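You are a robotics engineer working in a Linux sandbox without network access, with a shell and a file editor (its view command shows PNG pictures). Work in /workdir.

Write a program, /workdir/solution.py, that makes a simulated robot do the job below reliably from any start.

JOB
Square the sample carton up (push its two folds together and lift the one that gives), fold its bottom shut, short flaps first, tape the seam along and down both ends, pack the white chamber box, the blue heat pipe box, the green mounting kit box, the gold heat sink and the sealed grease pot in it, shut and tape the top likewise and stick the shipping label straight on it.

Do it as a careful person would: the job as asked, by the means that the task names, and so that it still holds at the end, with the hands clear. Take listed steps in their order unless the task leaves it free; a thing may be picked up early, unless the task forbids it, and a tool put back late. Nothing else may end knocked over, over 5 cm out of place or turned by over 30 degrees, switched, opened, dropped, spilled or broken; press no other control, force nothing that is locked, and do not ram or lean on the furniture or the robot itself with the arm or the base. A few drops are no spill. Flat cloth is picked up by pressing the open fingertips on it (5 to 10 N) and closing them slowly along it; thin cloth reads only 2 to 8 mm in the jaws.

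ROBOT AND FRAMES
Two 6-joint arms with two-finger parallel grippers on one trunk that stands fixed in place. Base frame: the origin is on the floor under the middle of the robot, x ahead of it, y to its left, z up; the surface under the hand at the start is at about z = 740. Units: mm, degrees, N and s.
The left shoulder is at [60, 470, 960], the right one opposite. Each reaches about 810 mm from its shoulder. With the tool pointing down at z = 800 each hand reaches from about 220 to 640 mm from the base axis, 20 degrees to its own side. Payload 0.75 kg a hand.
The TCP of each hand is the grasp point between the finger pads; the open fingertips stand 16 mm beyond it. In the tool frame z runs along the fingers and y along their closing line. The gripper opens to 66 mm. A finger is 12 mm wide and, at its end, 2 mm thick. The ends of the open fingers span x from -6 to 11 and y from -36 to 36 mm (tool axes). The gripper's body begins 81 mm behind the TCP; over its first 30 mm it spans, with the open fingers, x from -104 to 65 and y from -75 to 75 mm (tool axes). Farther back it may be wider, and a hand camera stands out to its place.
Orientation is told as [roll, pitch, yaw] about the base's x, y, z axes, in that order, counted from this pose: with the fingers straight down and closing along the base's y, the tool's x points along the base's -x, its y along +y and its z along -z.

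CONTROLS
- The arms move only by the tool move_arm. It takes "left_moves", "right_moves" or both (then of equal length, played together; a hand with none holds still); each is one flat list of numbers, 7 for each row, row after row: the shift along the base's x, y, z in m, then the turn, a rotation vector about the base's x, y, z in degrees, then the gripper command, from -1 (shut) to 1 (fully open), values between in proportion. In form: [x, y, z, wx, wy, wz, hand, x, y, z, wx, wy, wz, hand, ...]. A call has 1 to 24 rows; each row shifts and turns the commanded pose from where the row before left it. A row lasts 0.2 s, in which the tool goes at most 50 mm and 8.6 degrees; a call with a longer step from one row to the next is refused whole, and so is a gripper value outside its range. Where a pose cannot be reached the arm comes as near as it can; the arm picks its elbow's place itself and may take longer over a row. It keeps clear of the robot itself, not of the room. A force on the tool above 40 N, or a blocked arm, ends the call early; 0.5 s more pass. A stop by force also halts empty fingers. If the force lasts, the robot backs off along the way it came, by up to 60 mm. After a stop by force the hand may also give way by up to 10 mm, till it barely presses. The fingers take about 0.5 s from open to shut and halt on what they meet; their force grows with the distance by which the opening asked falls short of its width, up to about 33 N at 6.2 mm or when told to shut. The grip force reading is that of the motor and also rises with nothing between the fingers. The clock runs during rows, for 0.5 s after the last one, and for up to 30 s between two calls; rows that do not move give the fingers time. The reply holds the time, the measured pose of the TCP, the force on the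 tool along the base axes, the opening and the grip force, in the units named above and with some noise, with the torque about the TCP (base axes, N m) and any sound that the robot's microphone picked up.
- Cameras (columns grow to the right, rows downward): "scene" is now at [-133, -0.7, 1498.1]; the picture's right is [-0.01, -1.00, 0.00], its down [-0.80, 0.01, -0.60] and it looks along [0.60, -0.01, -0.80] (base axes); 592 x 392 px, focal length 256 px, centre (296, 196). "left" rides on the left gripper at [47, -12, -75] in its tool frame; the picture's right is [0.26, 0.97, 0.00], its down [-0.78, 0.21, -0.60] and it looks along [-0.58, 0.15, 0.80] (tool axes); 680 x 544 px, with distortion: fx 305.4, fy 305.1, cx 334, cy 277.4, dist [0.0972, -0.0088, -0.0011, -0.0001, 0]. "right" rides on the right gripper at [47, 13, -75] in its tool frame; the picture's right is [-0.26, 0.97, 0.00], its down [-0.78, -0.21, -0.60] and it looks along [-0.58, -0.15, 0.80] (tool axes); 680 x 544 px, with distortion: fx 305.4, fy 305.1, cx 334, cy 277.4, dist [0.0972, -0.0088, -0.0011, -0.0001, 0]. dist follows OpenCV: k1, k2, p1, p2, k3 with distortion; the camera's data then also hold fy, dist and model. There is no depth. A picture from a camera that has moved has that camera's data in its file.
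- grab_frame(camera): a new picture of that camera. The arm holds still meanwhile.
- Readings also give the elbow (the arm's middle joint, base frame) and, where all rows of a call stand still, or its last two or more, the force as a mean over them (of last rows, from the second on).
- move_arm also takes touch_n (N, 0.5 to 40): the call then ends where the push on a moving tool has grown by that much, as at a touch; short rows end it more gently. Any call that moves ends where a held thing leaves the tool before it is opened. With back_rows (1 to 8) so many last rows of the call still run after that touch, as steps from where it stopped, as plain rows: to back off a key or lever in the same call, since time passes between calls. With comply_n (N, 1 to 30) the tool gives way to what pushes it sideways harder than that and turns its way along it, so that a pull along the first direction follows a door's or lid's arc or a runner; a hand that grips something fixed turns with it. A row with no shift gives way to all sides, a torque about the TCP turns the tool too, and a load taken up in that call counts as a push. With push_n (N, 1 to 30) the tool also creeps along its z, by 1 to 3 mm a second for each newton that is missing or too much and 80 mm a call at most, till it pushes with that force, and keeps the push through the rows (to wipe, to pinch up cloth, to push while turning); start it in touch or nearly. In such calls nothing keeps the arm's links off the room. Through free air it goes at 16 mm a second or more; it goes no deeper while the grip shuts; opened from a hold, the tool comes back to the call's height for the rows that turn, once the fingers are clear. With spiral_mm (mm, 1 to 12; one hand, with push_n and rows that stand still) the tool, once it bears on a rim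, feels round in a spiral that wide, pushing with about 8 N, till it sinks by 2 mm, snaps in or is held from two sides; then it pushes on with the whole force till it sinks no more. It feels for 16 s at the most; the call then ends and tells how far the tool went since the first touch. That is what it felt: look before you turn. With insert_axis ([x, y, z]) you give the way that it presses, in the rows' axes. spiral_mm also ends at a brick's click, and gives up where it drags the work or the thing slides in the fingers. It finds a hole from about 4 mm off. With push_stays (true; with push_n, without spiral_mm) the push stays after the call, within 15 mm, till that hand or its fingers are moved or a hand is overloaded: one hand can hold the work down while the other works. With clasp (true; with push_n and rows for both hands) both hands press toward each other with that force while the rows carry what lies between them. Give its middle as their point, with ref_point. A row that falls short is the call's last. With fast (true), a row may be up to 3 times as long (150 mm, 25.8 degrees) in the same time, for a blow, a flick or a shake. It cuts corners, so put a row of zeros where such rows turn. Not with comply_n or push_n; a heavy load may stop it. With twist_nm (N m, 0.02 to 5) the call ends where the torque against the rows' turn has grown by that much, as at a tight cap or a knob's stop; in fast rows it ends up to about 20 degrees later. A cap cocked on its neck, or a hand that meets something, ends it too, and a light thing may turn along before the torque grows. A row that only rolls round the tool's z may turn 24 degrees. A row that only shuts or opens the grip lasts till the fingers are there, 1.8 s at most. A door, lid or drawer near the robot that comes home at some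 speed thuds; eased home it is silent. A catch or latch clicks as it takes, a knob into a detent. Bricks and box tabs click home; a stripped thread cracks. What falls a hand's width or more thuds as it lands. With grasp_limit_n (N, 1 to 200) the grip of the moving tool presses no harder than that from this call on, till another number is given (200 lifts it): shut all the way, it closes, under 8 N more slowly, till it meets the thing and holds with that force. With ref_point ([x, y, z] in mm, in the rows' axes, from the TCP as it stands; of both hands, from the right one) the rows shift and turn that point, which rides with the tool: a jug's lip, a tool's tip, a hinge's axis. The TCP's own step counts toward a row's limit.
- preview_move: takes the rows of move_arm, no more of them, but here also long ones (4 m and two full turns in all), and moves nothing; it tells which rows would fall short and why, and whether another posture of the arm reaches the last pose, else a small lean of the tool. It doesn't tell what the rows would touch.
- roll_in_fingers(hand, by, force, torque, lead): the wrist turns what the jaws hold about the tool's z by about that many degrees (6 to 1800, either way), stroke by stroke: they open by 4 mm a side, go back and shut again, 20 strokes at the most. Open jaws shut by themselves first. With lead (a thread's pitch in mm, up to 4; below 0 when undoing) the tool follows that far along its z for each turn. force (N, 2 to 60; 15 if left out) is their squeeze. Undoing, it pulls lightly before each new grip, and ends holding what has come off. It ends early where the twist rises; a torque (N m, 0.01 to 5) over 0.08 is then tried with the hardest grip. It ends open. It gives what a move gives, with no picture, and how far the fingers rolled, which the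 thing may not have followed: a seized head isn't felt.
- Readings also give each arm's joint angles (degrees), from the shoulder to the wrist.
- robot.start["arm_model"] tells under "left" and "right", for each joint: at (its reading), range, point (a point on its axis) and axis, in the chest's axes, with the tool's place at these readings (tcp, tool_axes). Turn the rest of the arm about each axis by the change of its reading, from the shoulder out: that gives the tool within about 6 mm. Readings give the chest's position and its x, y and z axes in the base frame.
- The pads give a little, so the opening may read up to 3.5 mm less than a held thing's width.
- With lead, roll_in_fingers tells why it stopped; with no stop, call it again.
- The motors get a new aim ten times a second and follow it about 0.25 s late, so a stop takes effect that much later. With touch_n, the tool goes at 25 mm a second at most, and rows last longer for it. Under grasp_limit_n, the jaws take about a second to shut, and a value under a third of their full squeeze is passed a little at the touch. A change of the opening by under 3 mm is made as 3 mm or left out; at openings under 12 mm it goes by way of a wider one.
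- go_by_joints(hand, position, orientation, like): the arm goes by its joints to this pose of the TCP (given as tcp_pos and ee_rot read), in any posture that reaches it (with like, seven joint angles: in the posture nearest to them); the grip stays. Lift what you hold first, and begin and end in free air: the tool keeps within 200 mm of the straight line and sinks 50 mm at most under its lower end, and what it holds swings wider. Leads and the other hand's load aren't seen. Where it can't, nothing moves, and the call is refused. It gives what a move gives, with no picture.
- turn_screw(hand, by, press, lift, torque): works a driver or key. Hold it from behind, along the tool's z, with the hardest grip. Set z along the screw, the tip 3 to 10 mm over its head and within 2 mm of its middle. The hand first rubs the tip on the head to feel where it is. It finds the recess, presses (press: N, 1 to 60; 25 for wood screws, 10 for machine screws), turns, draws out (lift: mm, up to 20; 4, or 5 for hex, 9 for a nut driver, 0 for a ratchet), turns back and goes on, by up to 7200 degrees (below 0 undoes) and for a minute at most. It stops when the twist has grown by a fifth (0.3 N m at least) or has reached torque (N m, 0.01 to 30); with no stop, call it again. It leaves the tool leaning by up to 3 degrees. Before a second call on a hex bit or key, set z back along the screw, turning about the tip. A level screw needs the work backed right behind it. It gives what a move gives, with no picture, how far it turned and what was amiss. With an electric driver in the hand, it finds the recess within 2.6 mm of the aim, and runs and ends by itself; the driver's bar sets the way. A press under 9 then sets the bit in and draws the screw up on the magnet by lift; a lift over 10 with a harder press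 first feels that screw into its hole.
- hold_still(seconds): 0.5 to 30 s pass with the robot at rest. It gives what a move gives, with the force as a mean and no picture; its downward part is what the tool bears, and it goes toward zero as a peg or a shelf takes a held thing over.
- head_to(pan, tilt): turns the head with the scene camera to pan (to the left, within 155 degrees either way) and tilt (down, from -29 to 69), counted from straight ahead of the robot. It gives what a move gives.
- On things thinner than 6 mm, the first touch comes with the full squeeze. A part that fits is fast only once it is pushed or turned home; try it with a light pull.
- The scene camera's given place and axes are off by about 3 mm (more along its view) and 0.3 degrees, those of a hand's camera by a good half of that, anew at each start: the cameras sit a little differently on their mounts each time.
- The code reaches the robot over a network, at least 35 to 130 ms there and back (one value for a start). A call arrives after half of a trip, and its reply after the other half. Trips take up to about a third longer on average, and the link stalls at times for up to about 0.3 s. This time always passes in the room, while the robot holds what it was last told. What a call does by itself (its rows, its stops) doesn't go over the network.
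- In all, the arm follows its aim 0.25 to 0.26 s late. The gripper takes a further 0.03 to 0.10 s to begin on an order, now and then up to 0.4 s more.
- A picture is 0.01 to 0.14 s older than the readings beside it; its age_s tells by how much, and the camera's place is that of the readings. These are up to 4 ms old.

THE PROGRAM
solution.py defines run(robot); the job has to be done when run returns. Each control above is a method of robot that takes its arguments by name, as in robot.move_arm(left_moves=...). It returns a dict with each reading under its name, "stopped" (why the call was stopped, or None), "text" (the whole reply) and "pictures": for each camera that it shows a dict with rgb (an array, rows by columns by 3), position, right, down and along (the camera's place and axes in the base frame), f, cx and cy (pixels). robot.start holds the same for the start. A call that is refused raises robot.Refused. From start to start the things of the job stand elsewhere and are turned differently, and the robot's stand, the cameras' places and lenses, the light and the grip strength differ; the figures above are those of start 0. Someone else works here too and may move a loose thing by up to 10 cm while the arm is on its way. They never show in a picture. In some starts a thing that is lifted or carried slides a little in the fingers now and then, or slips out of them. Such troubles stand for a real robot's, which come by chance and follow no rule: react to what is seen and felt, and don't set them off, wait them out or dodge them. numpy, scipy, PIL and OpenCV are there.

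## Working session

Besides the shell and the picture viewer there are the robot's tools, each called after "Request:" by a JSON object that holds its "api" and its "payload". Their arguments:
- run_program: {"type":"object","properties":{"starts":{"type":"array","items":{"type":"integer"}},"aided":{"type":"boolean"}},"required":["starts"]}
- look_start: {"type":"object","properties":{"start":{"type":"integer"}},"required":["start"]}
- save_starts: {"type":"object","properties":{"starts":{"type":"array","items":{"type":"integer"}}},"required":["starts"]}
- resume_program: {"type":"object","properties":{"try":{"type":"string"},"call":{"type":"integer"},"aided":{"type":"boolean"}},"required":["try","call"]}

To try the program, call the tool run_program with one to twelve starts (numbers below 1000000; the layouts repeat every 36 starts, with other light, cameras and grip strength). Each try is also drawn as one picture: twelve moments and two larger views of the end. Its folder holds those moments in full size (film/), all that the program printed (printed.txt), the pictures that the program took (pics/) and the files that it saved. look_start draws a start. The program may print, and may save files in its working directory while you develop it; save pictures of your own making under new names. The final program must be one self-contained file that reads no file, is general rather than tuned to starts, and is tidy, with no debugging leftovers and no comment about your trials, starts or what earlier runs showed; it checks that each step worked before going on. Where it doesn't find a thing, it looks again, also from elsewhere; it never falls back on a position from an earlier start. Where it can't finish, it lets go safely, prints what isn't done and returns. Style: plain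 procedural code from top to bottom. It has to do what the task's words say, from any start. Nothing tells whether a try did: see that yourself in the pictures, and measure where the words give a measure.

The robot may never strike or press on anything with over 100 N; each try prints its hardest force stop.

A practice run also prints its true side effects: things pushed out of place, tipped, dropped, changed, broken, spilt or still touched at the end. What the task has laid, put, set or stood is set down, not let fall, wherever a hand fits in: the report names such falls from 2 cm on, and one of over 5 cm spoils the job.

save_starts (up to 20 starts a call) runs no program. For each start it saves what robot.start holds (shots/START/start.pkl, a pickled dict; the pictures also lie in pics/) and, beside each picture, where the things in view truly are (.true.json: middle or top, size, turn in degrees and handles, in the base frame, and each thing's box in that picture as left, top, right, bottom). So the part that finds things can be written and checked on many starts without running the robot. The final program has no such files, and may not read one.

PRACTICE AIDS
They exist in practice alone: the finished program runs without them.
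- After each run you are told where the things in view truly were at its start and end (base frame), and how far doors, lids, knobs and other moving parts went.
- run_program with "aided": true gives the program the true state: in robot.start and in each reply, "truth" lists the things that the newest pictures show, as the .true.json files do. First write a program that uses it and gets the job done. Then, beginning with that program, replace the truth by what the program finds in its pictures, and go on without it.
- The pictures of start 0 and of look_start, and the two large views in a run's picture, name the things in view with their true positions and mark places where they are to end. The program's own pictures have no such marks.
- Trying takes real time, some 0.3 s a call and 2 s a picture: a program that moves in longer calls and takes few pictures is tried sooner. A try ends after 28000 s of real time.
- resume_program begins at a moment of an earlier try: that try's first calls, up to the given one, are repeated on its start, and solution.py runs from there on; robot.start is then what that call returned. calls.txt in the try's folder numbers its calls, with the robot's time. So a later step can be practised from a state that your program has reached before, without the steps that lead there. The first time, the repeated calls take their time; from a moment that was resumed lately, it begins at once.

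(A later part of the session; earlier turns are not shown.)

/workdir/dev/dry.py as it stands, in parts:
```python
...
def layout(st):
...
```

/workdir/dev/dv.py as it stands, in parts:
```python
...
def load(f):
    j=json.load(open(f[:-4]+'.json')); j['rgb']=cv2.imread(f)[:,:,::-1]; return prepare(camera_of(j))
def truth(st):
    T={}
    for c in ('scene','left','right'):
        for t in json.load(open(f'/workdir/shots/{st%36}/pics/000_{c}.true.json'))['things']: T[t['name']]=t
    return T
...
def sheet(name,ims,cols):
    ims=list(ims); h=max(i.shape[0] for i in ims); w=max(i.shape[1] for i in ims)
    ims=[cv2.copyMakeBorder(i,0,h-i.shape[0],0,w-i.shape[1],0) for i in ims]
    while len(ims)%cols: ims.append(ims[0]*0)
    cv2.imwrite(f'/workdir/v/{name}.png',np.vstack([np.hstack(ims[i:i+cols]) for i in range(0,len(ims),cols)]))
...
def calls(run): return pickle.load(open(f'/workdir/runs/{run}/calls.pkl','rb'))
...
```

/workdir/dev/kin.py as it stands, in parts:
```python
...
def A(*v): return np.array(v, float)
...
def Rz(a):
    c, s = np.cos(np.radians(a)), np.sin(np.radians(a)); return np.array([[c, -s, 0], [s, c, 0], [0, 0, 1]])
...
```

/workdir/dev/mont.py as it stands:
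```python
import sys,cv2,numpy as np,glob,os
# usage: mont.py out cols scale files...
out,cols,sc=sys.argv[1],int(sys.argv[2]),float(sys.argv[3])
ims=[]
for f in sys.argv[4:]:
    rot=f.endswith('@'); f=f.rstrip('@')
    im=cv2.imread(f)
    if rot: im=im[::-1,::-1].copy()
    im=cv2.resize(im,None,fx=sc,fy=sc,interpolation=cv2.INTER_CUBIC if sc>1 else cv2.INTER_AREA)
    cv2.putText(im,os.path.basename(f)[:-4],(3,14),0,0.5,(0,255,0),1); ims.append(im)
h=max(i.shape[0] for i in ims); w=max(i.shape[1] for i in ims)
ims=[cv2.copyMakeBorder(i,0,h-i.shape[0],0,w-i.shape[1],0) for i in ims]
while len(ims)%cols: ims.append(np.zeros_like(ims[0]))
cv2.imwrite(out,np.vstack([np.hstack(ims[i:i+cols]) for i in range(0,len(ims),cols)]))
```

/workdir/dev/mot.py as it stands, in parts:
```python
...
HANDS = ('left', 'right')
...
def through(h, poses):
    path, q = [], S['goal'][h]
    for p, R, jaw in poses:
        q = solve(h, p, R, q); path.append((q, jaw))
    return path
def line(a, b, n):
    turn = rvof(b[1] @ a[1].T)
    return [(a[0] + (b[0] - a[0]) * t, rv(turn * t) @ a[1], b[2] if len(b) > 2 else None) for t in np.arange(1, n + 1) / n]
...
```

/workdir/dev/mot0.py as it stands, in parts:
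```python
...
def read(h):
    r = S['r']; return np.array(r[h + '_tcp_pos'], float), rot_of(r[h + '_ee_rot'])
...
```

Request:
{"api": "run_program", "payload": {"starts": [0,108,36,72], "aided": true}}

```text
start 0: the program ran to its end; ended at 62 s after 47 calls; force stops 0; side effects: none; picture: runs/010_start0/film.png
truly, at the start (base frame, mm): sample carton middle [404.0, -34.0, 742.0], turned -72.0 degrees; white chamber box middle [250.0, 243.0, 754.0], turned -126.0 degrees; sample carton inside top [362.0, -47.0, 828.0], turned -72.0 degrees; blue heat pipe box middle [433.0, 216.0, 753.0], turned -177.0 degrees; green mounting kit box middle [607.0, -48.0, 755.0], turned -88.0 degrees; gold heat sink middle [363.0, 372.0, 755.0], turned -146.0 degrees; sealed grease pot middle [579.0, 124.0, 757.0], turned -157.0 degrees; shipping label middle [605.0, -424.0, 815.0], turned -77.0 degrees; sample carton front bottom flap middle [315.0, -62.0, 742.0], turned to 0.0 degrees (shut 90.0, open 0.0); sample carton back bottom flap middle [367.0, -224.0, 752.0], turned to 0.0 degrees (shut 90.0, open 0.0); sample carton left bottom flap middle [308.0, -28.0, 749.0], turned to 0.0 degrees (shut 90.0, open 0.0); sample carton back wall middle [456.0, -195.0, 752.0], turned to 178.0 degrees (shut 90.0, open 0.0); sample carton left wall middle [394.0, 0.0, 749.0], turned to 2.0 degrees (shut 90.0, open 0.0); sample carton front top flap middle [494.0, -5.0, 742.0], turned to 0.0 degrees (shut 90.0, open 0.0); sample carton left top flap middle [479.0, 27.0, 749.0], turned to 0.0 degrees (shut 90.0, open 0.0); sample carton back top flap middle [546.0, -167.0, 752.0], turned to 0.0 degrees (shut 90.0, open 0.0)
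truly, at the end (base frame, mm): sample carton middle [405.0, 61.0, 791.0], turned -63.0 degrees; white chamber box middle [250.0, 243.0, 754.0], turned -126.0 degrees; sample carton inside top [456.0, 68.0, 708.0], turned -63.0 degrees; blue heat pipe box middle [433.0, 216.0, 753.0], turned -177.0 degrees; green mounting kit box middle [607.0, -48.0, 755.0], turned -88.0 degrees; gold heat sink middle [363.0, 372.0, 755.0], turned -146.0 degrees; sealed grease pot middle [579.0, 124.0, 757.0], turned -157.0 degrees; shipping label middle [605.0, -424.0, 815.0], turned -77.0 degrees; sample carton right top flap middle [419.0, -161.0, 801.0], turned to 0.0 degrees (shut 90.0, open 0.0); sample carton right wall middle [499.0, -120.0, 805.0], turned to 17.3 degrees (shut 90.0, open 0.0); sample carton back top flap middle [402.0, -133.0, 765.0], turned to 0.9 degrees (shut 90.0, open 0.0); sample carton front top flap middle [322.0, 17.0, 787.0], turned to -0.3 degrees (shut 90.0, open 0.0); sample carton back wall middle [485.0, -89.0, 769.0], turned to 162.7 degrees (shut 90.0, open 0.0); sample carton right bottom flap middle [579.0, -78.0, 809.0], turned to -1.2 degrees (shut 90.0, open 0.0); sample carton front bottom flap middle [489.0, 104.0, 795.0], turned to 0.3 degrees (shut 90.0, open 0.0); sample carton left wall middle [392.0, 91.0, 755.0], turned to 17.3 degrees (shut 90.0, open 0.0)
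truly, parts that move: sample carton front bottom flap turns from 90 (shut) to 0 (open) degrees: 0 at the start, 0 to 0.3 on the way, 0.3 at the end; sample carton back bottom flap turns from 90 (shut) to 0 (open) degrees: 0 at the start, 0 to 0 on the way, -0 at the end; sample carton left bottom flap turns from 90 (shut) to 0 (open) degrees: 0 at the start, 0 to 0 on the way, 0 at the end; sample carton back wall turns from 90 (shut) to 0 (open) degrees: 178 at the start, 94.1 to 178 on the way, 162.7 at the end; sample carton left wall turns from 90 (shut) to 0 (open) degrees: 2 at the start, 2 to 85.9 on the way, 17.3 at the end; sample carton front top flap turns from 90 (shut) to 0 (open) degrees: 0 at the start, -0.3 to 1.7 on the way, -0.3 at the end; sample carton left top flap turns from 90 (shut) to 0 (open) degrees: 0 at the start, -0.6 to 1.1 on the way, 1.1 at the end; sample carton back top flap turns from 90 (shut) to 0 (open) degrees: 0 at the start, -2.3 to 0.9 on the way, 0.9 at the end

start 108: the program ran to its end; ended at 62 s after 47 calls; force stops 0; side effects: none; picture: runs/010_start108/film.png
truly, at the start (base frame, mm): sample carton middle [404.0, -34.0, 742.0], turned -72.0 degrees; white chamber box middle [250.0, 243.0, 754.0], turned -126.0 degrees; sample carton inside top [362.0, -47.0, 828.0], turned -72.0 degrees; blue heat pipe box middle [433.0, 216.0, 753.0], turned -177.0 degrees; green mounting kit box middle [607.0, -48.0, 755.0], turned -88.0 degrees; gold heat sink middle [363.0, 372.0, 755.0], turned -146.0 degrees; sealed grease pot middle [579.0, 124.0, 757.0], turned -157.0 degrees; shipping label middle [605.0, -424.0, 815.0], turned -77.0 degrees; sample carton back bottom flap middle [367.0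, -224.0, 752.0], turned to 0.0 degrees (shut 90.0, open 0.0); sample carton front bottom flap middle [315.0, -62.0, 742.0], turned to 0.0 degrees (shut 90.0, open 0.0); sample carton left bottom flap middle [308.0, -28.0, 749.0], turned to 0.0 degrees (shut 90.0, open 0.0); sample carton back wall middle [456.0, -195.0, 752.0], turned to 178.0 degrees (shut 90.0, open 0.0); sample carton left wall middle [394.0, 0.0, 749.0], turned to 2.0 degrees (shut 90.0, open 0.0); sample carton back top flap middle [546.0, -167.0, 752.0], turned to 0.0 degrees (shut 90.0, open 0.0); sample carton front top flap middle [494.0, -5.0, 742.0], turned to 0.0 degrees (shut 90.0, open 0.0); sample carton left top flap middle [479.0, 27.0, 749.0], turned to 0.0 degrees (shut 90.0, open 0.0)
truly, at the end (base frame, mm): sample carton middle [288.0, -50.0, 876.0], turned -53.0 degrees; white chamber box middle [250.0, 243.0, 754.0], turned -126.0 degrees; sample carton inside top [357.0, 2.0, 921.0], turned -53.0 degrees; blue heat pipe box middle [433.0, 216.0, 753.0], turned -177.0 degrees; gold heat sink middle [363.0, 372.0, 755.0], turned -146.0 degrees; sealed grease pot middle [579.0, 124.0, 757.0], turned -157.0 degrees; shipping label middle [605.0, -424.0, 815.0], turned -77.0 degrees; sample carton right bottom flap middle [446.0, -139.0, 966.0], turned to 0.0 degrees (shut 90.0, open 0.0); sample carton left bottom flap middle [301.0, 56.0, 966.0], turned to -0.0 degrees (shut 90.0, open 0.0); sample carton back bottom flap middle [460.0, -33.0, 970.0], turned to 0.1 degrees (shut 90.0, open 0.0); sample carton right wall middle [447.0, -139.0, 876.0], turned to 57.8 degrees (shut 90.0, open 0.0); sample carton front bottom flap middle [288.0, -50.0, 970.0], turned to 0.3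 degrees (shut 90.0, open 0.0); sample carton left wall middle [301.0, 56.0, 876.0], turned to 57.8 degrees (shut 90.0, open 0.0); sample carton back wall middle [460.0, -33.0, 876.0], turned to 122.2 degrees (shut 90.0, open 0.0); sample carton left top flap middle [301.0, 56.0, 787.0], turned to 0.0 degrees (shut 90.0, open 0.0); sample carton back top flap middle [459.0, -33.0, 783.0], turned to 1.0 degrees (shut 90.0, open 0.0)
truly, parts that move: sample carton back bottom flap turns from 90 (shut) to 0 (open) degrees: 0 at the start, 0 to 0.1 on the way, 0.1 at the end; sample carton front bottom flap turns from 90 (shut) to 0 (open) degrees: 0 at the start, 0 to 0.3 on the way, 0.3 at the end; sample carton left bottom flap turns from 90 (shut) to 0 (open) degrees: 0 at the start, 0 to 0 on the way, -0 at the end; sample carton back wall turns from 90 (shut) to 0 (open) degrees: 178 at the start, 90.9 to 178 on the way, 122.2 at the end; sample carton left wall turns from 90 (shut) to 0 (open) degrees: 2 at the start, 2 to 89.1 on the way, 57.8 at the end; sample carton back top flap turns from 90 (shut) to 0 (open) degrees: 0 at the start, 0 to 1 on the way, 1 at the end; sample carton front top flap turns from 90 (shut) to 0 (open) degrees: 0 at the start, 0 to 0.4 on the way, 0.4 at the end; sample carton left top flap turns from 90 (shut) to 0 (open) degrees: 0 at the start, 0 to 0 on the way, 0 at the end

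start 36: the program ran to its end; ended at 41 s after 28 calls; force stops 0; side effects: sample carton left top is still touched; sample gun is still touched; picture: runs/010_start36/film.png
truly, at the start (base frame, mm): sample carton middle [404.0, -34.0, 742.0], turned -72.0 degrees; white chamber box middle [250.0, 243.0, 754.0], turned -126.0 degrees; sample carton inside top [362.0, -47.0, 828.0], turned -72.0 degrees; blue heat pipe box middle [433.0, 216.0, 753.0], turned -177.0 degrees; green mounting kit box middle [607.0, -48.0, 755.0], turned -88.0 degrees; gold heat sink middle [363.0, 372.0, 755.0], turned -146.0 degrees; sealed grease pot middle [579.0, 124.0, 757.0], turned -157.0 degrees; shipping label middle [605.0, -424.0, 815.0], turned -77.0 degrees; sample carton back bottom flap middle [367.0, -224.0, 752.0], turned to 0.0 degrees (shut 90.0, open 0.0); sample carton front bottom flap middle [315.0, -62.0, 742.0], turned to 0.0 degrees (shut 90.0, open 0.0); sample carton left bottom flap middle [308.0, -28.0, 749.0], turned to 0.0 degrees (shut 90.0, open 0.0); sample carton left wall middle [394.0, 0.0, 749.0], turned to 2.0 degrees (shut 90.0, open 0.0); sample carton back wall middle [456.0, -195.0, 752.0], turned to 178.0 degrees (shut 90.0, open 0.0); sample carton left top flap middle [479.0, 27.0, 749.0], turned to 0.0 degrees (shut 90.0, open 0.0); sample carton front top flap middle [494.0, -5.0, 742.0], turned to 0.0 degrees (shut 90.0, open 0.0); sample carton back top flap middle [546.0, -167.0, 752.0], turned to 0.0 degrees (shut 90.0, open 0.0)
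truly, at the end (base frame, mm): sample carton middle [408.0, -38.0, 742.0], turned -73.0 degrees; white chamber box middle [250.0, 243.0, 754.0], turned -126.0 degrees; sample carton inside top [365.0, -51.0, 829.0], turned -73.0 degrees; blue heat pipe box middle [433.0, 216.0, 753.0], turned -177.0 degrees; green mounting kit box middle [607.0, -48.0, 755.0], turned -88.0 degrees; gold heat sink middle [363.0, 372.0, 755.0], turned -146.0 degrees; sealed grease pot middle [579.0, 124.0, 757.0], turned -157.0 degrees; shipping label middle [605.0, -424.0, 815.0], turned -77.0 degrees; red tape gun middle [470.0, -186.0, 841.0], turned -158.0 degrees; sample carton left top flap middle [484.0, 21.0, 748.0], turned to 0.4 degrees (shut 90.0, open 0.0); sample carton front top flap middle [498.0, -11.0, 742.0], turned to -0.0 degrees (shut 90.0, open 0.0); sample carton back wall middle [456.0, -201.0, 752.0], turned to 178.0 degrees (shut 90.0, open 0.0); sample carton left wall middle [398.0, -4.0, 749.0], turned to 2.0 degrees (shut 90.0, open 0.0); sample carton back top flap middle [546.0, -174.0, 752.0], turned to 0.0 degrees (shut 90.0, open 0.0); sample carton back bottom flap middle [367.0, -228.0, 751.0], turned to 0.4 degrees (shut 90.0, open 0.0); sample carton left bottom flap middle [312.0, -30.0, 749.0], turned to 0.0 degrees (shut 90.0, open 0.0)
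truly, parts that move: sample carton back bottom flap turns from 90 (shut) to 0 (open) degrees: 0 at the start, 0 to 0.5 on the way, 0.4 at the end; sample carton front bottom flap turns from 90 (shut) to 0 (open) degrees: 0 at the start, 0 to 0.1 on the way, 0.1 at the end; sample carton left bottom flap turns from 90 (shut) to 0 (open) degrees: 0 at the start, 0 to 0 on the way, 0 at the end; sample carton left wall turns from 90 (shut) to 0 (open) degrees: 2 at the start, 2 to 2 on the way, 2 at the end; sample carton back wall turns from 90 (shut) to 0 (open) degrees: 178 at the start, 178 to 178 on the way, 178 at the end; sample carton left top flap turns from 90 (shut) to 0 (open) degrees: 0 at the start, 0 to 0.4 on the way, 0.4 at the end; sample carton front top flap turns from 90 (shut) to 0 (open) degrees: 0 at the start, -0.1 to 0.1 on the way, -0 at the end; sample carton back top flap turns from 90 (shut) to 0 (open) degrees: 0 at the start, 0 to 0 on the way, 0 at the end

start 72: the program crashed; ended at 21 s after 10 calls; force stops 0; side effects: sample carton left top is still touched; picture: runs/010_start72/film.png
truly, at the start (base frame, mm): sample carton middle [404.0, -34.0, 742.0], turned -72.0 degrees; white chamber box middle [250.0, 243.0, 754.0], turned -126.0 degrees; sample carton inside top [362.0, -47.0, 828.0], turned -72.0 degrees; blue heat pipe box middle [433.0, 216.0, 753.0], turned -177.0 degrees; green mounting kit box middle [607.0, -48.0, 755.0], turned -88.0 degrees; gold heat sink middle [363.0, 373.0, 755.0], turned -146.0 degrees; sealed grease pot middle [579.0, 125.0, 757.0], turned -157.0 degrees; shipping label middle [605.0, -424.0, 815.0], turned -77.0 degrees; sample carton left wall middle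 [394.0, 0.0, 749.0], turned to 2.0 degrees (shut 90.0, open 0.0); sample carton left bottom flap middle [308.0, -28.0, 749.0], turned to 0.0 degrees (shut 90.0, open 0.0); sample carton left top flap middle [479.0, 27.0, 749.0], turned to 0.0 degrees (shut 90.0, open 0.0); sample carton front bottom flap middle [315.0, -62.0, 742.0], turned to 0.0 degrees (shut 90.0, open 0.0); sample carton front top flap middle [494.0, -5.0, 742.0], turned to 0.0 degrees (shut 90.0, open 0.0); sample carton back bottom flap middle [367.0, -224.0, 752.0], turned to 0.0 degrees (shut 90.0, open 0.0); sample carton back wall middle [456.0, -195.0, 752.0], turned to 178.0 degrees (shut 90.0, open 0.0); sample carton back top flap middle [546.0, -167.0, 752.0], turned to 0.0 degrees (shut 90.0, open 0.0)
truly, at the end (base frame, mm): sample carton middle [407.0, -37.0, 742.0], turned -73.0 degrees; white chamber box middle [250.0, 243.0, 754.0], turned -126.0 degrees; sample carton inside top [365.0, -50.0, 828.0], turned -73.0 degrees; blue heat pipe box middle [433.0, 216.0, 753.0], turned -177.0 degrees; green mounting kit box middle [607.0, -48.0, 755.0], turned -88.0 degrees; gold heat sink middle [363.0, 373.0, 755.0], turned -146.0 degrees; sealed grease pot middle [579.0, 125.0, 757.0], turned -157.0 degrees; shipping label middle [605.0, -424.0, 815.0], turned -77.0 degrees; sample carton left top flap middle [484.0, 22.0, 748.0], turned to 0.4 degrees (shut 90.0, open 0.0); sample carton front top flap middle [497.0, -11.0, 742.0], turned to -0.0 degrees (shut 90.0, open 0.0); sample carton left wall middle [397.0, -4.0, 749.0], turned to 2.0 degrees (shut 90.0, open 0.0); sample carton left bottom flap middle [311.0, -30.0, 749.0], turned to 0.0 degrees (shut 90.0, open 0.0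); sample carton front bottom flap middle [318.0, -64.0, 742.0], turned to 0.0 degrees (shut 90.0, open 0.0); sample carton back wall middle [456.0, -200.0, 752.0], turned to 178.0 degrees (shut 90.0, open 0.0); sample carton back bottom flap middle [366.0, -227.0, 752.0], turned to 0.0 degrees (shut 90.0, open 0.0); sample carton back top flap middle [546.0, -173.0, 752.0], turned to 0.0 degrees (shut 90.0, open 0.0)
truly, parts that move: sample carton left wall turns from 90 (shut) to 0 (open) degrees: 2 at the start, 2 to 2 on the way, 2 at the end; sample carton left bottom flap turns from 90 (shut) to 0 (open) degrees: 0 at the start, 0 to 0 on the way, 0 at the end; sample carton left top flap turns from 90 (shut) to 0 (open) degrees: 0 at the start, 0 to 0.4 on the way, 0.4 at the end; sample carton front bottom flap turns from 90 (shut) to 0 (open) degrees: 0 at the start, 0 to 0 on the way, 0 at the end; sample carton front top flap turns from 90 (shut) to 0 (open) degrees: 0 at the start, 0 to 0 on the way, -0 at the end; sample carton back bottom flap turns from 90 (shut) to 0 (open) degrees: 0 at the start, 0 to 0 on the way, 0 at the end; sample carton back wall turns from 90 (shut) to 0 (open) degrees: 178 at the start, 178 to 178 on the way, 178 at the end; sample carton back top flap turns from 90 (shut) to 0 (open) degrees: 0 at the start, 0 to 0 on the way, 0 at the end
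Traceback (most recent call last):
  File "solution.py", line 392, in run
    try: main(Spy(robot))
         ~~~~^^^^^^^^^^^^
  File "solution.py", line 447, in main
    if n == 72: return gun_test(flat, -35, 24, 1)
                       ~~~~~~~~^^^^^^^^^^^^^^^^^^
  File "solution.py", line 436, in gun_test
    swing(wait=2, right=gun(60, 50, phi)); Gt, ct = inhand('hang'); settle('right')
                                                    ~~~~~~^^^^^^^^
  File "solution.py", line 428, in inhand
    g = S['truth']['red tape gun']; p, R = pose('right'); v = R.T @ (A(*g['centre']) - g['handles'][0])
        ~~~~~~~~~~^^^^^^^^^^^^^^^^
KeyError: 'red tape gun'
```

```bash
cd /workdir/runs; cut -c1-200 010_start0/log.txt | head -30; echo; cut -c1-200 010_start108/log.txt; echo; cut -c1-220 010_start36/log.txt; ls 010_start36/pics
```

```text
[7] near ang [2 178 None] C [404 -34 742] -72 0 fl [0 None 0 0] l [-3 2 -2] [1 -3 3] r [-2 -2 -2] [2 0 4]
[8] down ang [2 178 None] C [404 -34 742] -72 0 fl [0 None 0 0] l [0 -1 0] [-7 9 6] r [-3 2 -1] [-1 0 4]
[9] touch ang [2 178 None] C [405 -33 742] -72 0 fl [0 None 0 0] l [2 8 0] [-11 20 11] r [3 -10 -2] [14 -7 -7]
[10] 12 ang [2 178 None] C [406 -33 750] -72 4 fl [0 None 0 0] l [3 7 0] [-9 17 10] r [5 -12 -1] [1 -7 -6]
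[11] 90 ang [63.8 116.2 None] C [402 -31 783] -72 16 fl [-0 None 0.2 -0] l [0 2 -4] [1 -2 1] r [4 -1 0] [-8 -7 1]
[12] left up ang [85.9 94.1 None] C [419 -29 880] -73 8 fl [-0 None 0.2 -0] l [0 0 -2] [-7 5 6] r [5 0 0] [-5 -5 0]
[14] right down ang [19.5 160.5 None] C [412 -29 882] -73 85 fl [0 None 0.2 -0] l [6 4 0] [-5 13 5] r [13 -11 6] [-2 -10 8]
[15] clasp ang [19.7 160.3 None] C [419 -29 880] -74 86 fl [0 None 0.2 -0] l [12 13 -2] [-15 33 8] r [20 -20 6] [11 -21 6]
[16] CHECKPOINT clasp 010_start0 16
[19] turned ang [17.3 162.7 17.3] C [405 61 791] -63 169 fl [None None 0.3 None] l [3 0 0] [-6 5 6] r [1 2 0] [-8 -2 5]
[20] set ang [17.3 162.7 17.3] C [405 61 791] -63 169 fl [None None 0.3 None] l [3 0 1] [-4 4 7] r [1 2 1] [-8 -3 5]
[23] free ang [17.3 162.7 17.3] C [405 61 791] -63 169 fl [None None 0.3 None] l [1 -1 3] [5 -5 -8] r [1 0 0] [-10 0 4]
[23] CHECKPOINT free 010_start0 23
[24] TEXT left hand out of reach approached as far as the arm can: row 9 (row 9: joint 4 at its end (1 is at the shoulder); short by 4 mm and 4 degrees)
[25] before ang [17.3 162.7 17.3] C [405 61 791] -63 169 fl [None -1.2 None None] l [0 0 0] [4 -5 -8] r [0 0 0] [8 2 -7]
[26] TEXT left hand out of reach approached as far as the arm can: row 1 (row 1: joint 4 at its end (1 is at the shoulder); short by 6 mm and 6 degrees)
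[26] short 90 ang [17.3 162.7 17.3] C [405 61 791] -63 169 fl [None -1.2 None None] l [0 0 0] [2 -3 -8] r [0 0 0] [9 1 -7]
[27] TEXT left hand out of reach approached as far as the arm can: row 1 (row 1: joint 4 at its end (1 is at the shoulder); short by 8 mm and 7 degrees)
[28] released ang [17.3 162.7 17.3] C [405 61 791] -63 169 fl [None None 0.3 None] l [0 0 0] [2 -1 -8] r [0 0 0] [8 1 -6]
[29] TEXT left hand out of reach approached as far as the arm can: row 1 (row 1: joint 4 at its end (1 is at the shoulder); short by 7 mm and 6 degrees)
[29] short 120 ang [17.3 162.7 17.3] C [405 61 791] -63 169 fl [None None 0.3 None] l [0 0 0] [-1 2 -8] r [0 0 0] [9 1 -6]
[30] TEXT left hand out of reach approached as far as the arm can: row 1 (row 1: joint 4 at its end (1 is at the shoulder); short by 8 mm and 8 degrees)
[31] released ang [17.3 162.7 17.3] C [405 61 791] -63 169 fl [None None 0.3 None] l [0 0 0] [-2 1 -8] r [0 0 1] [8 2 -5]
[32] TEXT left hand out of reach approached as far as the arm can: row 1 (row 1: joint 4 at its end (1 is at the shoulder); short by 7 mm and 6 degrees)
[32] short 150 ang [17.3 162.7 17.3] C [405 61 791] -63 169 fl [None None 0.3 None] l [0 0 0] [-2 2 -8] r [0 0 0] [0 -1 -5]
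[33] TEXT left hand out of reach approached as far as the arm can: row 1 (row 1: joint 4 at its end (1 is at the shoulder); short by 8 mm and 8 degrees)
[34] released ang [17.3 162.7 17.3] C [405 61 791] -63 169 fl [None -1.2 None None] l [0 0 0] [-3 2 -8] r [0 0 0] [7 2 -6]
[36] TEXT left hand out of reach approached as far as the arm can: row 1 (row 1: joint 4 at its end (1 is at the shoulder); short by 9 mm and 6 degrees) | right hand out of reach approached as far as 
[37] TEXT left hand out of reach approached as far as the arm can: row 1 (row 1: joint 4 at its end (1 is at the shoulder); short by 15 mm and 6 degrees) | right hand out of reach approached as far as
[38] long before ang [17.3 162.7 17.3] C [405 61 791] -63 169 fl [None -1.2 0.3 None] l [0 0 0] [1 1 -8] r [0 0 0] [-8 -2 0]

[7] near ang [2 178 None] C [404 -34 742] -72 0 fl [0 None 0 0] l [-3 1 -2] [3 -2 4] r [-2 -1 -1] [2 0 4]
[8] down ang [2 178 None] C [404 -34 742] -72 0 fl [0 None 0 0] l [0 0 1] [-7 10 5] r [-2 1 -2] [-2 -1 4]
[9] touch ang [2 178 None] C [404 -32 742] -72 0 fl [0 None 0 0] l [1 10 0] [-16 26 16] r [3 -9 -1] [10 -4 -6]
[10] 12 ang [3.9 176.1 None] C [408 -35 748] -72 3 fl [0 None 0 0] l [3 7 0] [-8 15 10] r [7 -13 0] [2 -7 -7]
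[11] 90 ang [89.1 90.9 None] C [405 -36 745] -72 2 fl [0 None 0 0] l [1 2 -4] [2 -2 1] r [5 0 8] [-6 -7 8]
[12] left up ang [89 91 None] C [406 -38 742] -72 0 fl [0 None 0 0.1] l [1 0 0] [-4 4 6] r [5 2 9] [-5 -4 8]
[14] right down ang [63.3 116.7 None] C [413 -10 763] -64 10 fl [0 None 0.3 0.1] l [3 0 0] [-2 3 3] r [4 -3 1] [-9 -4 5]
[15] clasp ang [61.3 118.7 None] C [415 -10 763] -64 10 fl [0 None 0.3 0.1] l [3 6 -1] [-14 21 10] r [12 -13 0] [6 -14 4]
[16] CHECKPOINT clasp 010_start108 16
[19] turned ang [69.8 110.2 None] C [290 -64 886] -57 88 fl [0 -0 None 0.1] l [0 2 -2] [-6 8 6] r [9 -4 3] [-6 -6 5]
[20] set ang [57.8 122.2 None] C [288 -50 876] -53 90 fl [-0 0 None 0.1] l [3 1 0] [-5 4 6] r [3 1 1] [-7 -1 5]
[23] free ang [57.8 122.2 57.8] C [288 -50 876] -53 90 fl [-0 0 None 0.1] l [1 0 3] [5 -5 -10] r [2 0 0] [-8 0 5]
[23] CHECKPOINT free 010_start108 23
[24] TEXT left hand out of reach approached as far as the arm can: row 9 (row 9: joint 4 at its end (1 is at the shoulder); short by 4 mm and 4 degrees)
[25] before ang [57.8 122.2 57.8] C [288 -50 876] -53 90 fl [-0 0 0.3 0.1] l [0 0 0] [3 -6 -8] r [0 0 0] [8 1 -6]
[26] TEXT left hand out of reach approached as far as the arm can: row 1 (row 1: joint 4 at its end (1 is at the shoulder); short by 6 mm and 6 degrees)
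[26] short 90 ang [57.8 122.2 57.8] C [288 -50 876] -53 90 fl [-0 0 0.3 0.1] l [0 0 0] [4 -3 -8] r [0 0 0] [8 1 -7]
[27] TEXT left hand out of reach approached as far as the arm can: row 1 (row 1: joint 4 at its end (1 is at the shoulder); short by 8 mm and 7 degrees)
[28] released ang [57.8 122.2 57.8] C [288 -50 876] -53 90 fl [-0 0 0.3 0.1] l [0 0 0] [2 -3 -7] r [0 0 0] [8 2 -6]
[29] TEXT left hand out of reach approached as far as the arm can: row 1 (row 1: joint 4 at its end (1 is at the shoulder); short by 7 mm and 6 degrees)
[29] short 120 ang [57.8 122.2 57.8] C [288 -50 876] -53 90 fl [-0 0 0.3 0.1] l [0 0 0] [-1 0 -8] r [0 0 0] [9 1 -5]
[30] TEXT left hand out of reach approached as far as the arm can: row 1 (row 1: joint 4 at its end (1 is at the shoulder); short by 8 mm and 8 degrees)
[31] released ang [57.8 122.2 57.8] C [288 -50 876] -53 90 fl [-0 0 0.3 0.1] l [0 0 0] [-1 0 -8] r [0 0 0] [8 2 -5]
[32] TEXT left hand out of reach approached as far as the arm can: row 1 (row 1: joint 4 at its end (1 is at the shoulder); short by 7 mm and 6 degrees)
[32] short 150 ang [57.8 122.2 57.8] C [288 -50 876] -53 90 fl [-0 0 0.3 0.1] l [0 0 0] [-1 3 -8] r [0 0 0] [1 -1 -7]
[33] TEXT left hand out of reach approached as far as the arm can: row 1 (row 1: joint 4 at its end (1 is at the shoulder); short by 7 mm and 8 degrees)
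[34] released ang [57.8 122.2 57.8] C [288 -50 876] -53 90 fl [-0 0 0.3 0.1] l [0 0 0] [-3 2 -7] r [0 1 0] [7 2 -5]
[36] TEXT left hand out of reach approached as far as the arm can: row 1 (row 1: joint 4 at its end (1 is at the shoulder); short by 9 mm and 6 degrees) | right hand out of reach approached as far as 
[37] TEXT left hand out of reach approached as far as the arm can: row 1 (row 1: joint 4 at its end (1 is at the shoulder); short by 15 mm and 6 degrees) | right hand out of reach approached as far as
[38] long before ang [57.8 122.2 57.8] C [288 -50 876] -53 90 fl [-0 0 0.3 0.1] l [0 0 0] [1 1 -7] r [0 0 0] [-8 -3 -1]
[39] TEXT left hand out of reach approached as far as the arm can: row 1 (row 1: joint 4 at its end (1 is at the shoulder); short by 11 mm and 7 degrees) | right hand out of reach approached as far as
[40] long 90 ang [57.8 122.2 57.8] C [288 -50 876] -53 90 fl [-0 0 0.3 0.1] l [0 0 0] [0 2 -8] r [0 0 0] [-6 -2 0]
[41] TEXT left hand out of reach approached as far as the arm can: row 1 (row 1: joint 4 at its end (1 is at the shoulder); short by 10 mm and 6 degrees) | right hand out of reach approached as far as
[42] released ang [57.8 122.2 57.8] C [288 -50 876] -53 90 fl [-0 0 0.3 0.1] l [0 0 0] [-2 2 -6] r [0 0 0] [1 -2 4]
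[43] TEXT left hand out of reach approached as far as the arm can: row 1 (row 1: joint 4 at its end (1 is at the shoulder); short by 11 mm and 7 degrees) | right hand out of reach approached as far as
[44] long 110 ang [57.8 122.2 57.8] C [288 -50 876] -53 90 fl [-0 0 0.3 0.1] l [0 0 0] [-1 3 -6] r [0 0 0] [0 0 4]
[45] TEXT left hand out of reach approached as far as the arm can: row 1 (row 1: joint 4 at its end (1 is at the shoulder); short by 10 mm and 6 degrees) | right hand out of reach approached as far as
[46] released ang [57.8 122.2 57.8] C [288 -50 876] -53 90 fl [-0 0 0.3 0.1] l [0 0 0] [-4 4 -4] r [0 0 1] [-1 -1 3]
[47] later ang [57.8 122.2 57.8] C [288 -50 876] -53 90 fl [-0 0 0.3 0.1] l [0 -1 2] [-2 1 -2] r [0 0 -1] [-1 -2 3]

[9] lifted pivot 38.38 side 16.83 centre [-35 14 24] w 21.8 err [1 -1 -2] [-0.1 0.6 0] [2 -1 -12]
[11] hang pivot 38.86 side 18.52 centre [-34 24 20] w 21.8 err [-1 -0 -6] [-0.7 0.6 0.3] [-13 -4 -6]
[12] press pivot 34.63 side 14.23 centre [-35 22 17] w 22.1 err [2 7 27] [2.6 0.3 -1.3] [9 2 22]
[14] roll pivot 35.43 side 15.97 centre [-35 23 17] w 21.8 err [2 5 29] [1.9 -2.1 -0.5] [10 4 9]
[16] roll pivot 35.62 side 15.49 centre [-35 23 17] w 21.8 err [3 6 29] [2.4 -2.5 -0.2] [10 2 13]
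[18] roll pivot 35.63 side 15.83 centre [-35 23 18] w 21.8 err [5 6 28] [2.5 -2.2 -0.8] [8 2 16]
[20] cut pivot 35.3 side 14.96 centre [-32 24 16] w 21.8 err [-2 1 6] [-0.3 0.9 -0.5] [-9 -3 2]
[22] cut pivot 35.8 side 16 centre [-31 23 15] w 21.8 err [-1 -0 4] [-0.7 0.9 0] [-14 -4 0]
[24] cut pivot 36.39 side 15.34 centre [-30 22 15] w 21.8 err [-2 1 9] [0 -0 0.1] [-15 -4 5]
[26] TEXT right hand out of reach approached as far as the arm can: row 2 (row 2: joint 5 at its end (1 is at the shoulder); short by 9 mm and 0 degrees)
[26] away pivot 36.55 side 16.58 centre [-31 23 16] w 21.8 err [0 -0 -0] [-0.1 0.1 -0.1] [19 5 -9]
[28] ['sample carton' 'white chamber box' 'sample carton inside' 'blue heat pipe box' 'green mounting kit box' 'gold heat sink' 'sealed grease pot' 'shipping label' 'red tape gun' 'sample carton left top flap' 'sample ca
000_left.json
000_left.png
000_right.json
000_right.png
000_scene.json
000_scene.png
005_scene.json
005_scene.png
017_left.json
017_left.png
019_left.json
019_left.png
021_left.json
021_left.png
024_left.json
024_left.png
026_left.json
026_left.png
028_left.json
028_left.png
031_left.json
031_left.png
033_left.json
033_left.png
034_scene.json
034_scene.png
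```

View /workdir/runs/010_start108/film.png

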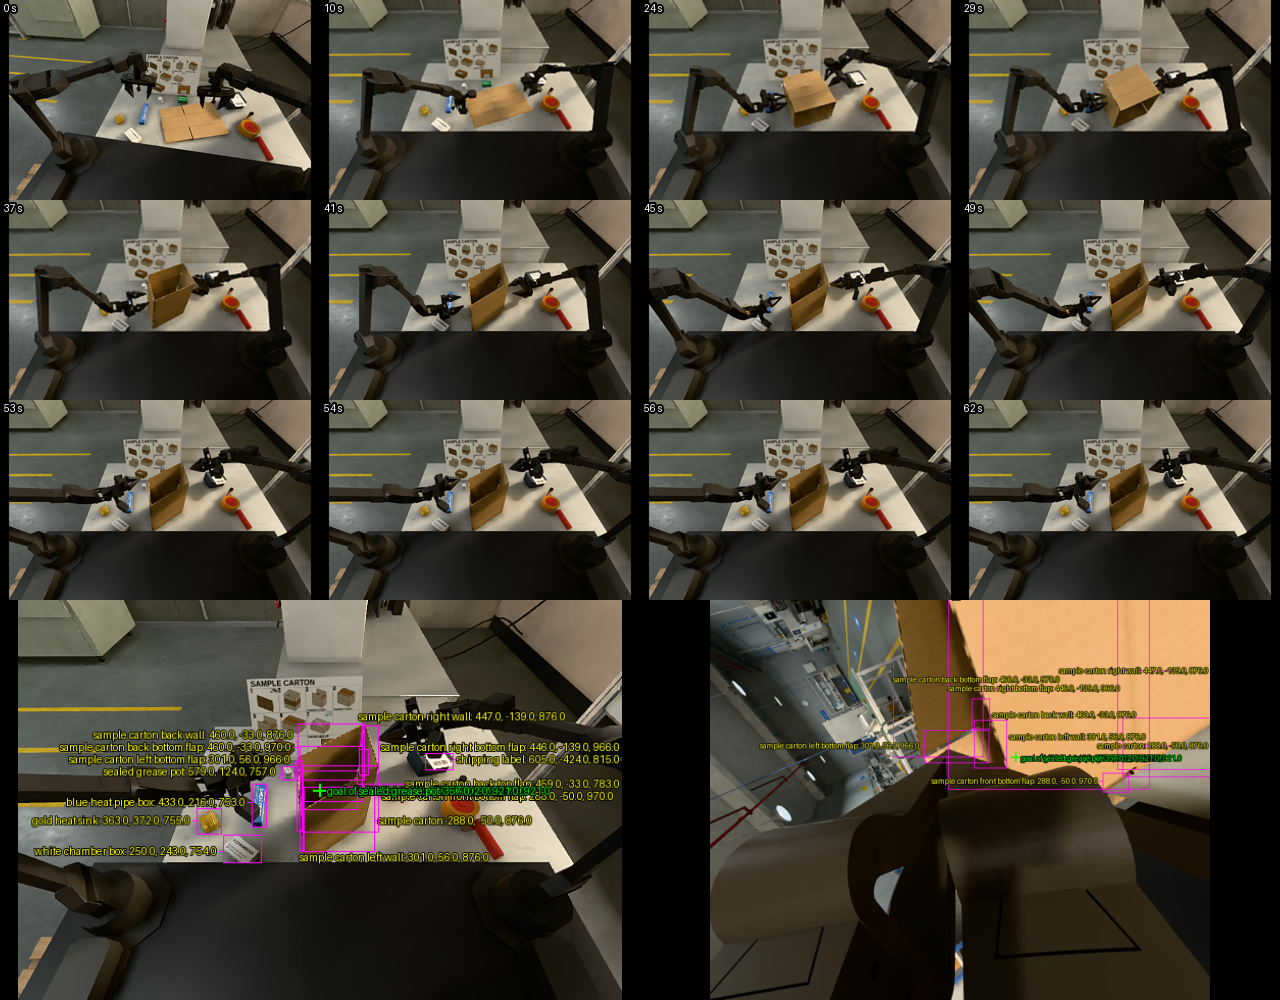

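```bash
cd /workdir; python3 dev/mont.py v/a.png 3 0.62 runs/010_start36/pics/{017,019,024,028,031,033}_left.png; cat > dev/t.py <<'EOF'
exec(open('/workdir/dev/dv.py').read())
C=calls('010_start108')
for i in (10,11,18,19,22,23,24,25):
    n,kw,r,st=C[i]
    if n=='move_arm': print(i+1,r['left_joint angles'],np.round(st['goal']['left']),len(kw['left_moves'])//7)
s=pickle.load(open('/workdir/shots/0/start.pkl','rb'))
for h in HANDS: print([j['range'] for j in s['arm_model'][h]['joints']] if 'joints' in s['arm_model'][h] else s['arm_model'][h])
EOF
python3 dev/t.py
```

```text
11 [43.7, 36.0, 0.0, 119.6, 129.4, 26.0, -154.2] [ -43.   36.  120. -132.   28.  156.] 14
12 [38.2, 39.6, 0.0, 127.7, 143.7, 77.7, -82.4] [ -38.   40.  128. -146.   80.   83.] 24
19 [42.0, 31.4, 0.0, 132.3, 147.3, 73.8, 8.6] [ -42.   31.  132. -149.   76.   -8.] 7
20 [41.9, 36.1, 0.0, 130.7, 148.0, 76.6, 7.1] [ -42.   36.  131. -149.   79.   -7.] 3
24 [53.4, 17.6, 0.0, 144.5, 175.2, 65.9, 54.2] [-54.  -8. 126. -46.  19.  55.] 24
26 [53.4, 16.4, 0.0, 144.5, 175.2, 63.8, 56.5] [-61.  19.  92.  -8.  42.  16.] 24
{'at': [60.01, 13.08, 0.0, 73.22, 0.17, 94.49, 59.89], 'range': [[-175.0, 175.0], [-104.0, 70.0], [0.0, 0.0], [2.0, 178.0], [-175.0, 175.0], [-105.0, 126.0], [-175.0, 175.0]], 'point': [[60.0, 470.0, -48.0], [60.0, 470.0, 0.0], [60.0, 470.0, 0.0], [122.9, 361.0, 278.7], [222.7, 188.1, 291.7], [272.6, 101.7, 298.1], [271.6, 102.8, 193.4]], 'axis': [[0.0, 0.0, -1.0], [0.8661, 0.4998, 0.0], [0.0, 0.0, 0.0], [0.8661, 0.4998, 0.0], [-0.4988, 0.8643, -0.0646], [0.8662, 0.4996, -0.003], [0.0095, -0.0104, 0.9999]], 'slides': [False, False, False, False, False, False, False], 'tcp': [270.7, 103.8, 98.4], 'tool_axes': [[-1.0, 0.0014, 0.0087], [0.0015, 0.9999, 0.0104], [-0.0087, 0.0104, -0.9999]]}
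{'at': [52.06, 17.61, 0.0, 78.12, 0.0, 84.96, 51.94], 'range': [[-175.0, 175.0], [-104.0, 70.0], [0.0, 0.0], [2.0, 178.0], [-175.0, 175.0], [-105.0, 126.0], [-175.0, 175.0]], 'point': [[60.0, -470.0, -48.1], [60.0, -470.0, 0.0], [60.0, -470.0, 0.0], [150.7, -353.7, 267.9], [273.1, -196.7, 247.9], [334.2, -118.2, 238.0], [333.5, -119.2, 133.2]], 'axis': [[0.0, 0.0, 1.0], [-0.7887, 0.6148, 0.0], [0.0, 0.0, 0.0], [-0.7887, 0.6148, 0.0], [0.6118, 0.7847, -0.0999], [-0.7887, 0.6148, -0.0001], [-0.0074, -0.0095, -0.9999]], 'slides': [False, False, False, False, False, False, False], 'tcp': [332.8, -120.1, 38.2], 'tool_axes': [[-1.0, -0.0013, 0.0066], [-0.0014, 1.0, -0.0095], [-0.0066, -0.0095, -0.9999]]}
```

View /workdir/v/a.png

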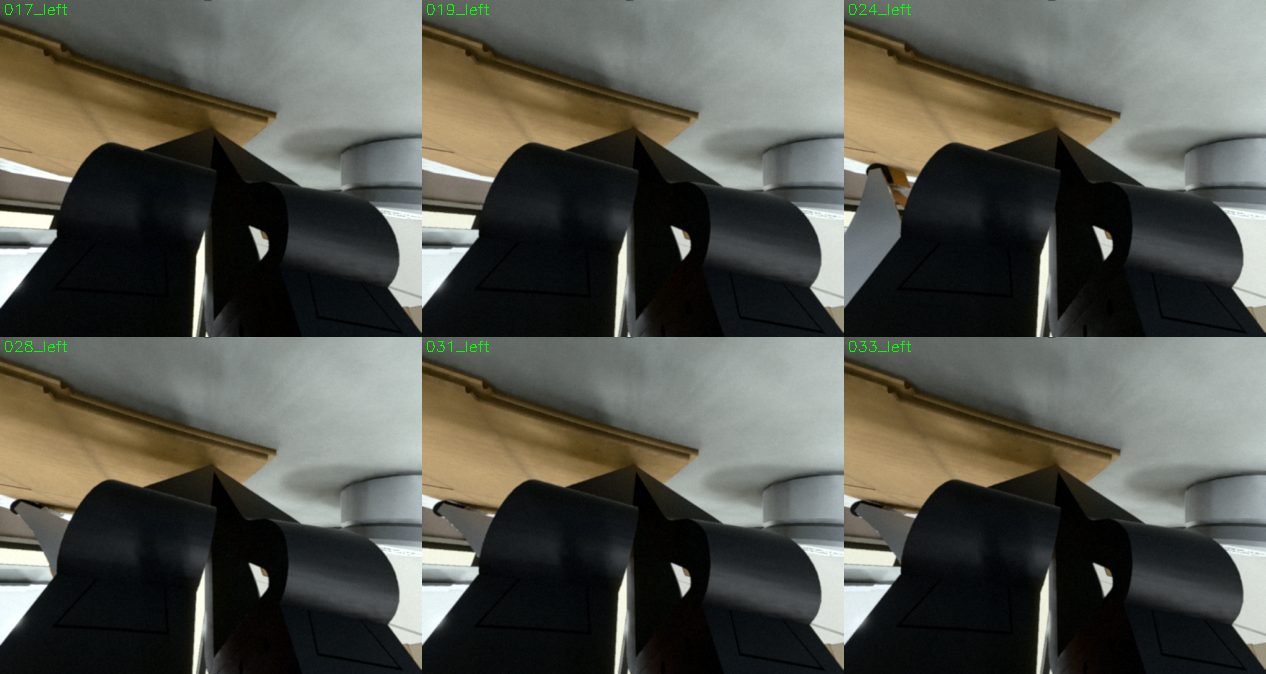

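```bash
cd /workdir; python3 - <<'EOF'
import cv2,numpy as np,glob
a=cv2.imread('runs/010_start36/pics/034_scene.png')[130:270,250:460]; a=cv2.resize(a,None,fx=3.2,fy=3.2,interpolation=cv2.INTER_CUBIC)
f=cv2.imread('runs/010_start36/film.png')[600:,690:1230]
h=max(a.shape[0],f.shape[0]); P=lambda i:cv2.copyMakeBorder(i,0,h-i.shape[0],0,0,0)
cv2.imwrite('v/a.png',np.hstack([P(a),P(f)])); print(sorted(glob.glob('runs/010_start36/film/*')))
EOF
```

```text
['runs/010_start36/film/00_0s.png', 'runs/010_start36/film/01_5s.png', 'runs/010_start36/film/02_11s.png', 'runs/010_start36/film/03_11s.png', 'runs/010_start36/film/04_16s.png', 'runs/010_start36/film/05_21s.png', 'runs/010_start36/film/06_28s.png', 'runs/010_start36/film/07_34s.png', 'runs/010_start36/film/08_40s.png', 'runs/010_start36/film/09_40s.png', 'runs/010_start36/film/10_41s.png', 'runs/010_start36/film/11_41s.png']
```

View /workdir/v/a.png

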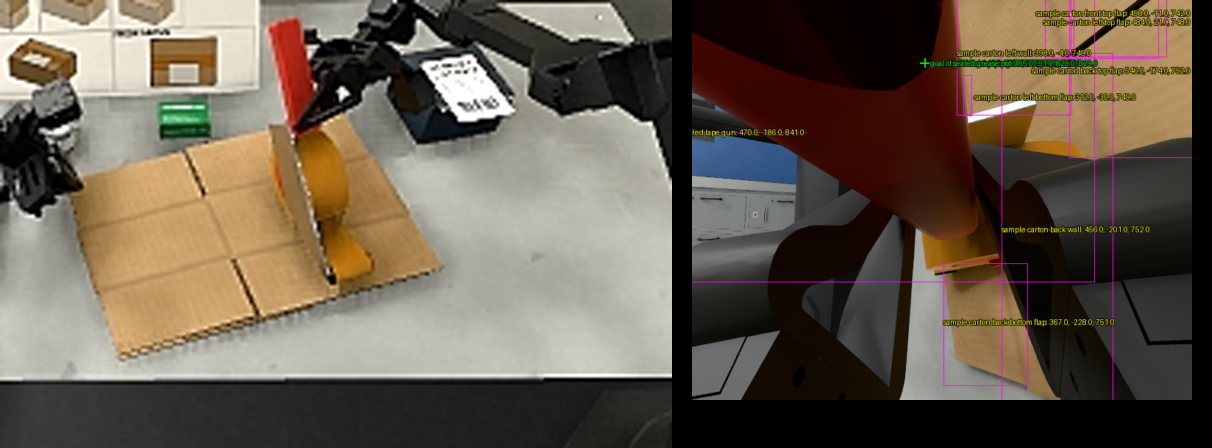

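```bash
cd /workdir
cat > dev/t.py <<'EOF'
exec(open('/workdir/dev/dry.py').read())
col={'white':(200,200,200),'blue':(255,100,0),'green':(0,160,0),'gold':(0,200,230),'sealed':(90,90,90),'feeder':(60,0,0),'red':(0,0,255)}
ims=[]; k=0.2
px=lambda p:(int((620-p[1])*k),int((760-p[0])*k))
F=[]
for st in range(36):
    flat,B=layout(st); im=np.full((int(660*k),int(1290*k),3),255,np.uint8)
    B['flat']=(A(flat[0],flat[1],0),Rz(flat[2]),A(205,137,1))
    for n,(c,R,s) in B.items():
        if n in col or n=='flat':
            cv2.fillPoly(im,[np.array([px(c+R@(s*A(a,b,0))) for a,b in((1,1),(1,-1),(-1,-1),(-1,1))])],col.get(n,(140,190,220)))
    cv2.line(im,px((177,620)),px((177,-670)),(0,0,0)); cv2.line(im,px((177,0)),px((760,0)),(180,180,180)); cv2.putText(im,str(st),(2,12),0,0.45,(0,0,0)); cv2.rectangle(im,(0,0),(im.shape[1]-1,im.shape[0]-1),(0,0,0)); ims.append(im)
    T=truth(st); F.append((st,*np.round(T['shipping label']['centre'][:2]),T['shipping label']['yaw'],*(T['red tape gun']['centre'][:2] if 'red tape gun' in T else (0,0))))
sheet('a',ims,5); print(' '.join(str([int(v) for v in f]).replace(' ','') for f in F))
EOF
python3 dev/t.py
```

```text
[0,605,-424,-77,0,0] [1,689,-315,-78,369,-431] [2,592,-489,-91,369,-531] [3,738,-257,-119,0,0] [4,639,-388,-83,0,0] [5,623,-363,-89,0,0] [6,711,-179,-90,0,0] [7,599,-303,-118,0,0] [8,633,-328,-55,369,-381] [9,670,-459,-72,0,0] [10,575,-333,-91,0,0] [11,620,-445,-90,0,0] [12,620,-445,-90,0,0] [13,602,-248,-111,369,-331] [14,588,-340,-87,0,0] [15,588,-405,-88,0,0] [16,573,-338,-88,0,0] [17,620,-253,-104,369,-381] [18,675,-297,-76,369,-431] [19,657,-396,-96,0,0] [20,663,-350,-101,0,0] [21,636,-358,-101,0,0] [22,611,-260,-99,0,0] [23,613,-393,-67,369,-481] [24,633,-211,-112,0,0] [25,637,-409,-114,0,0] [26,570,-245,-90,0,0] [27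,626,-420,-63,0,0] [28,737,-415,-109,0,0] [29,680,-353,-73,0,0] [30,670,-345,-90,0,0] [31,701,-358,-53,0,0] [32,570,-395,-90,0,0] [33,570,-295,-90,0,0] [34,703,-439,-94,0,0] [35,647,-476,-67,0,0]
```

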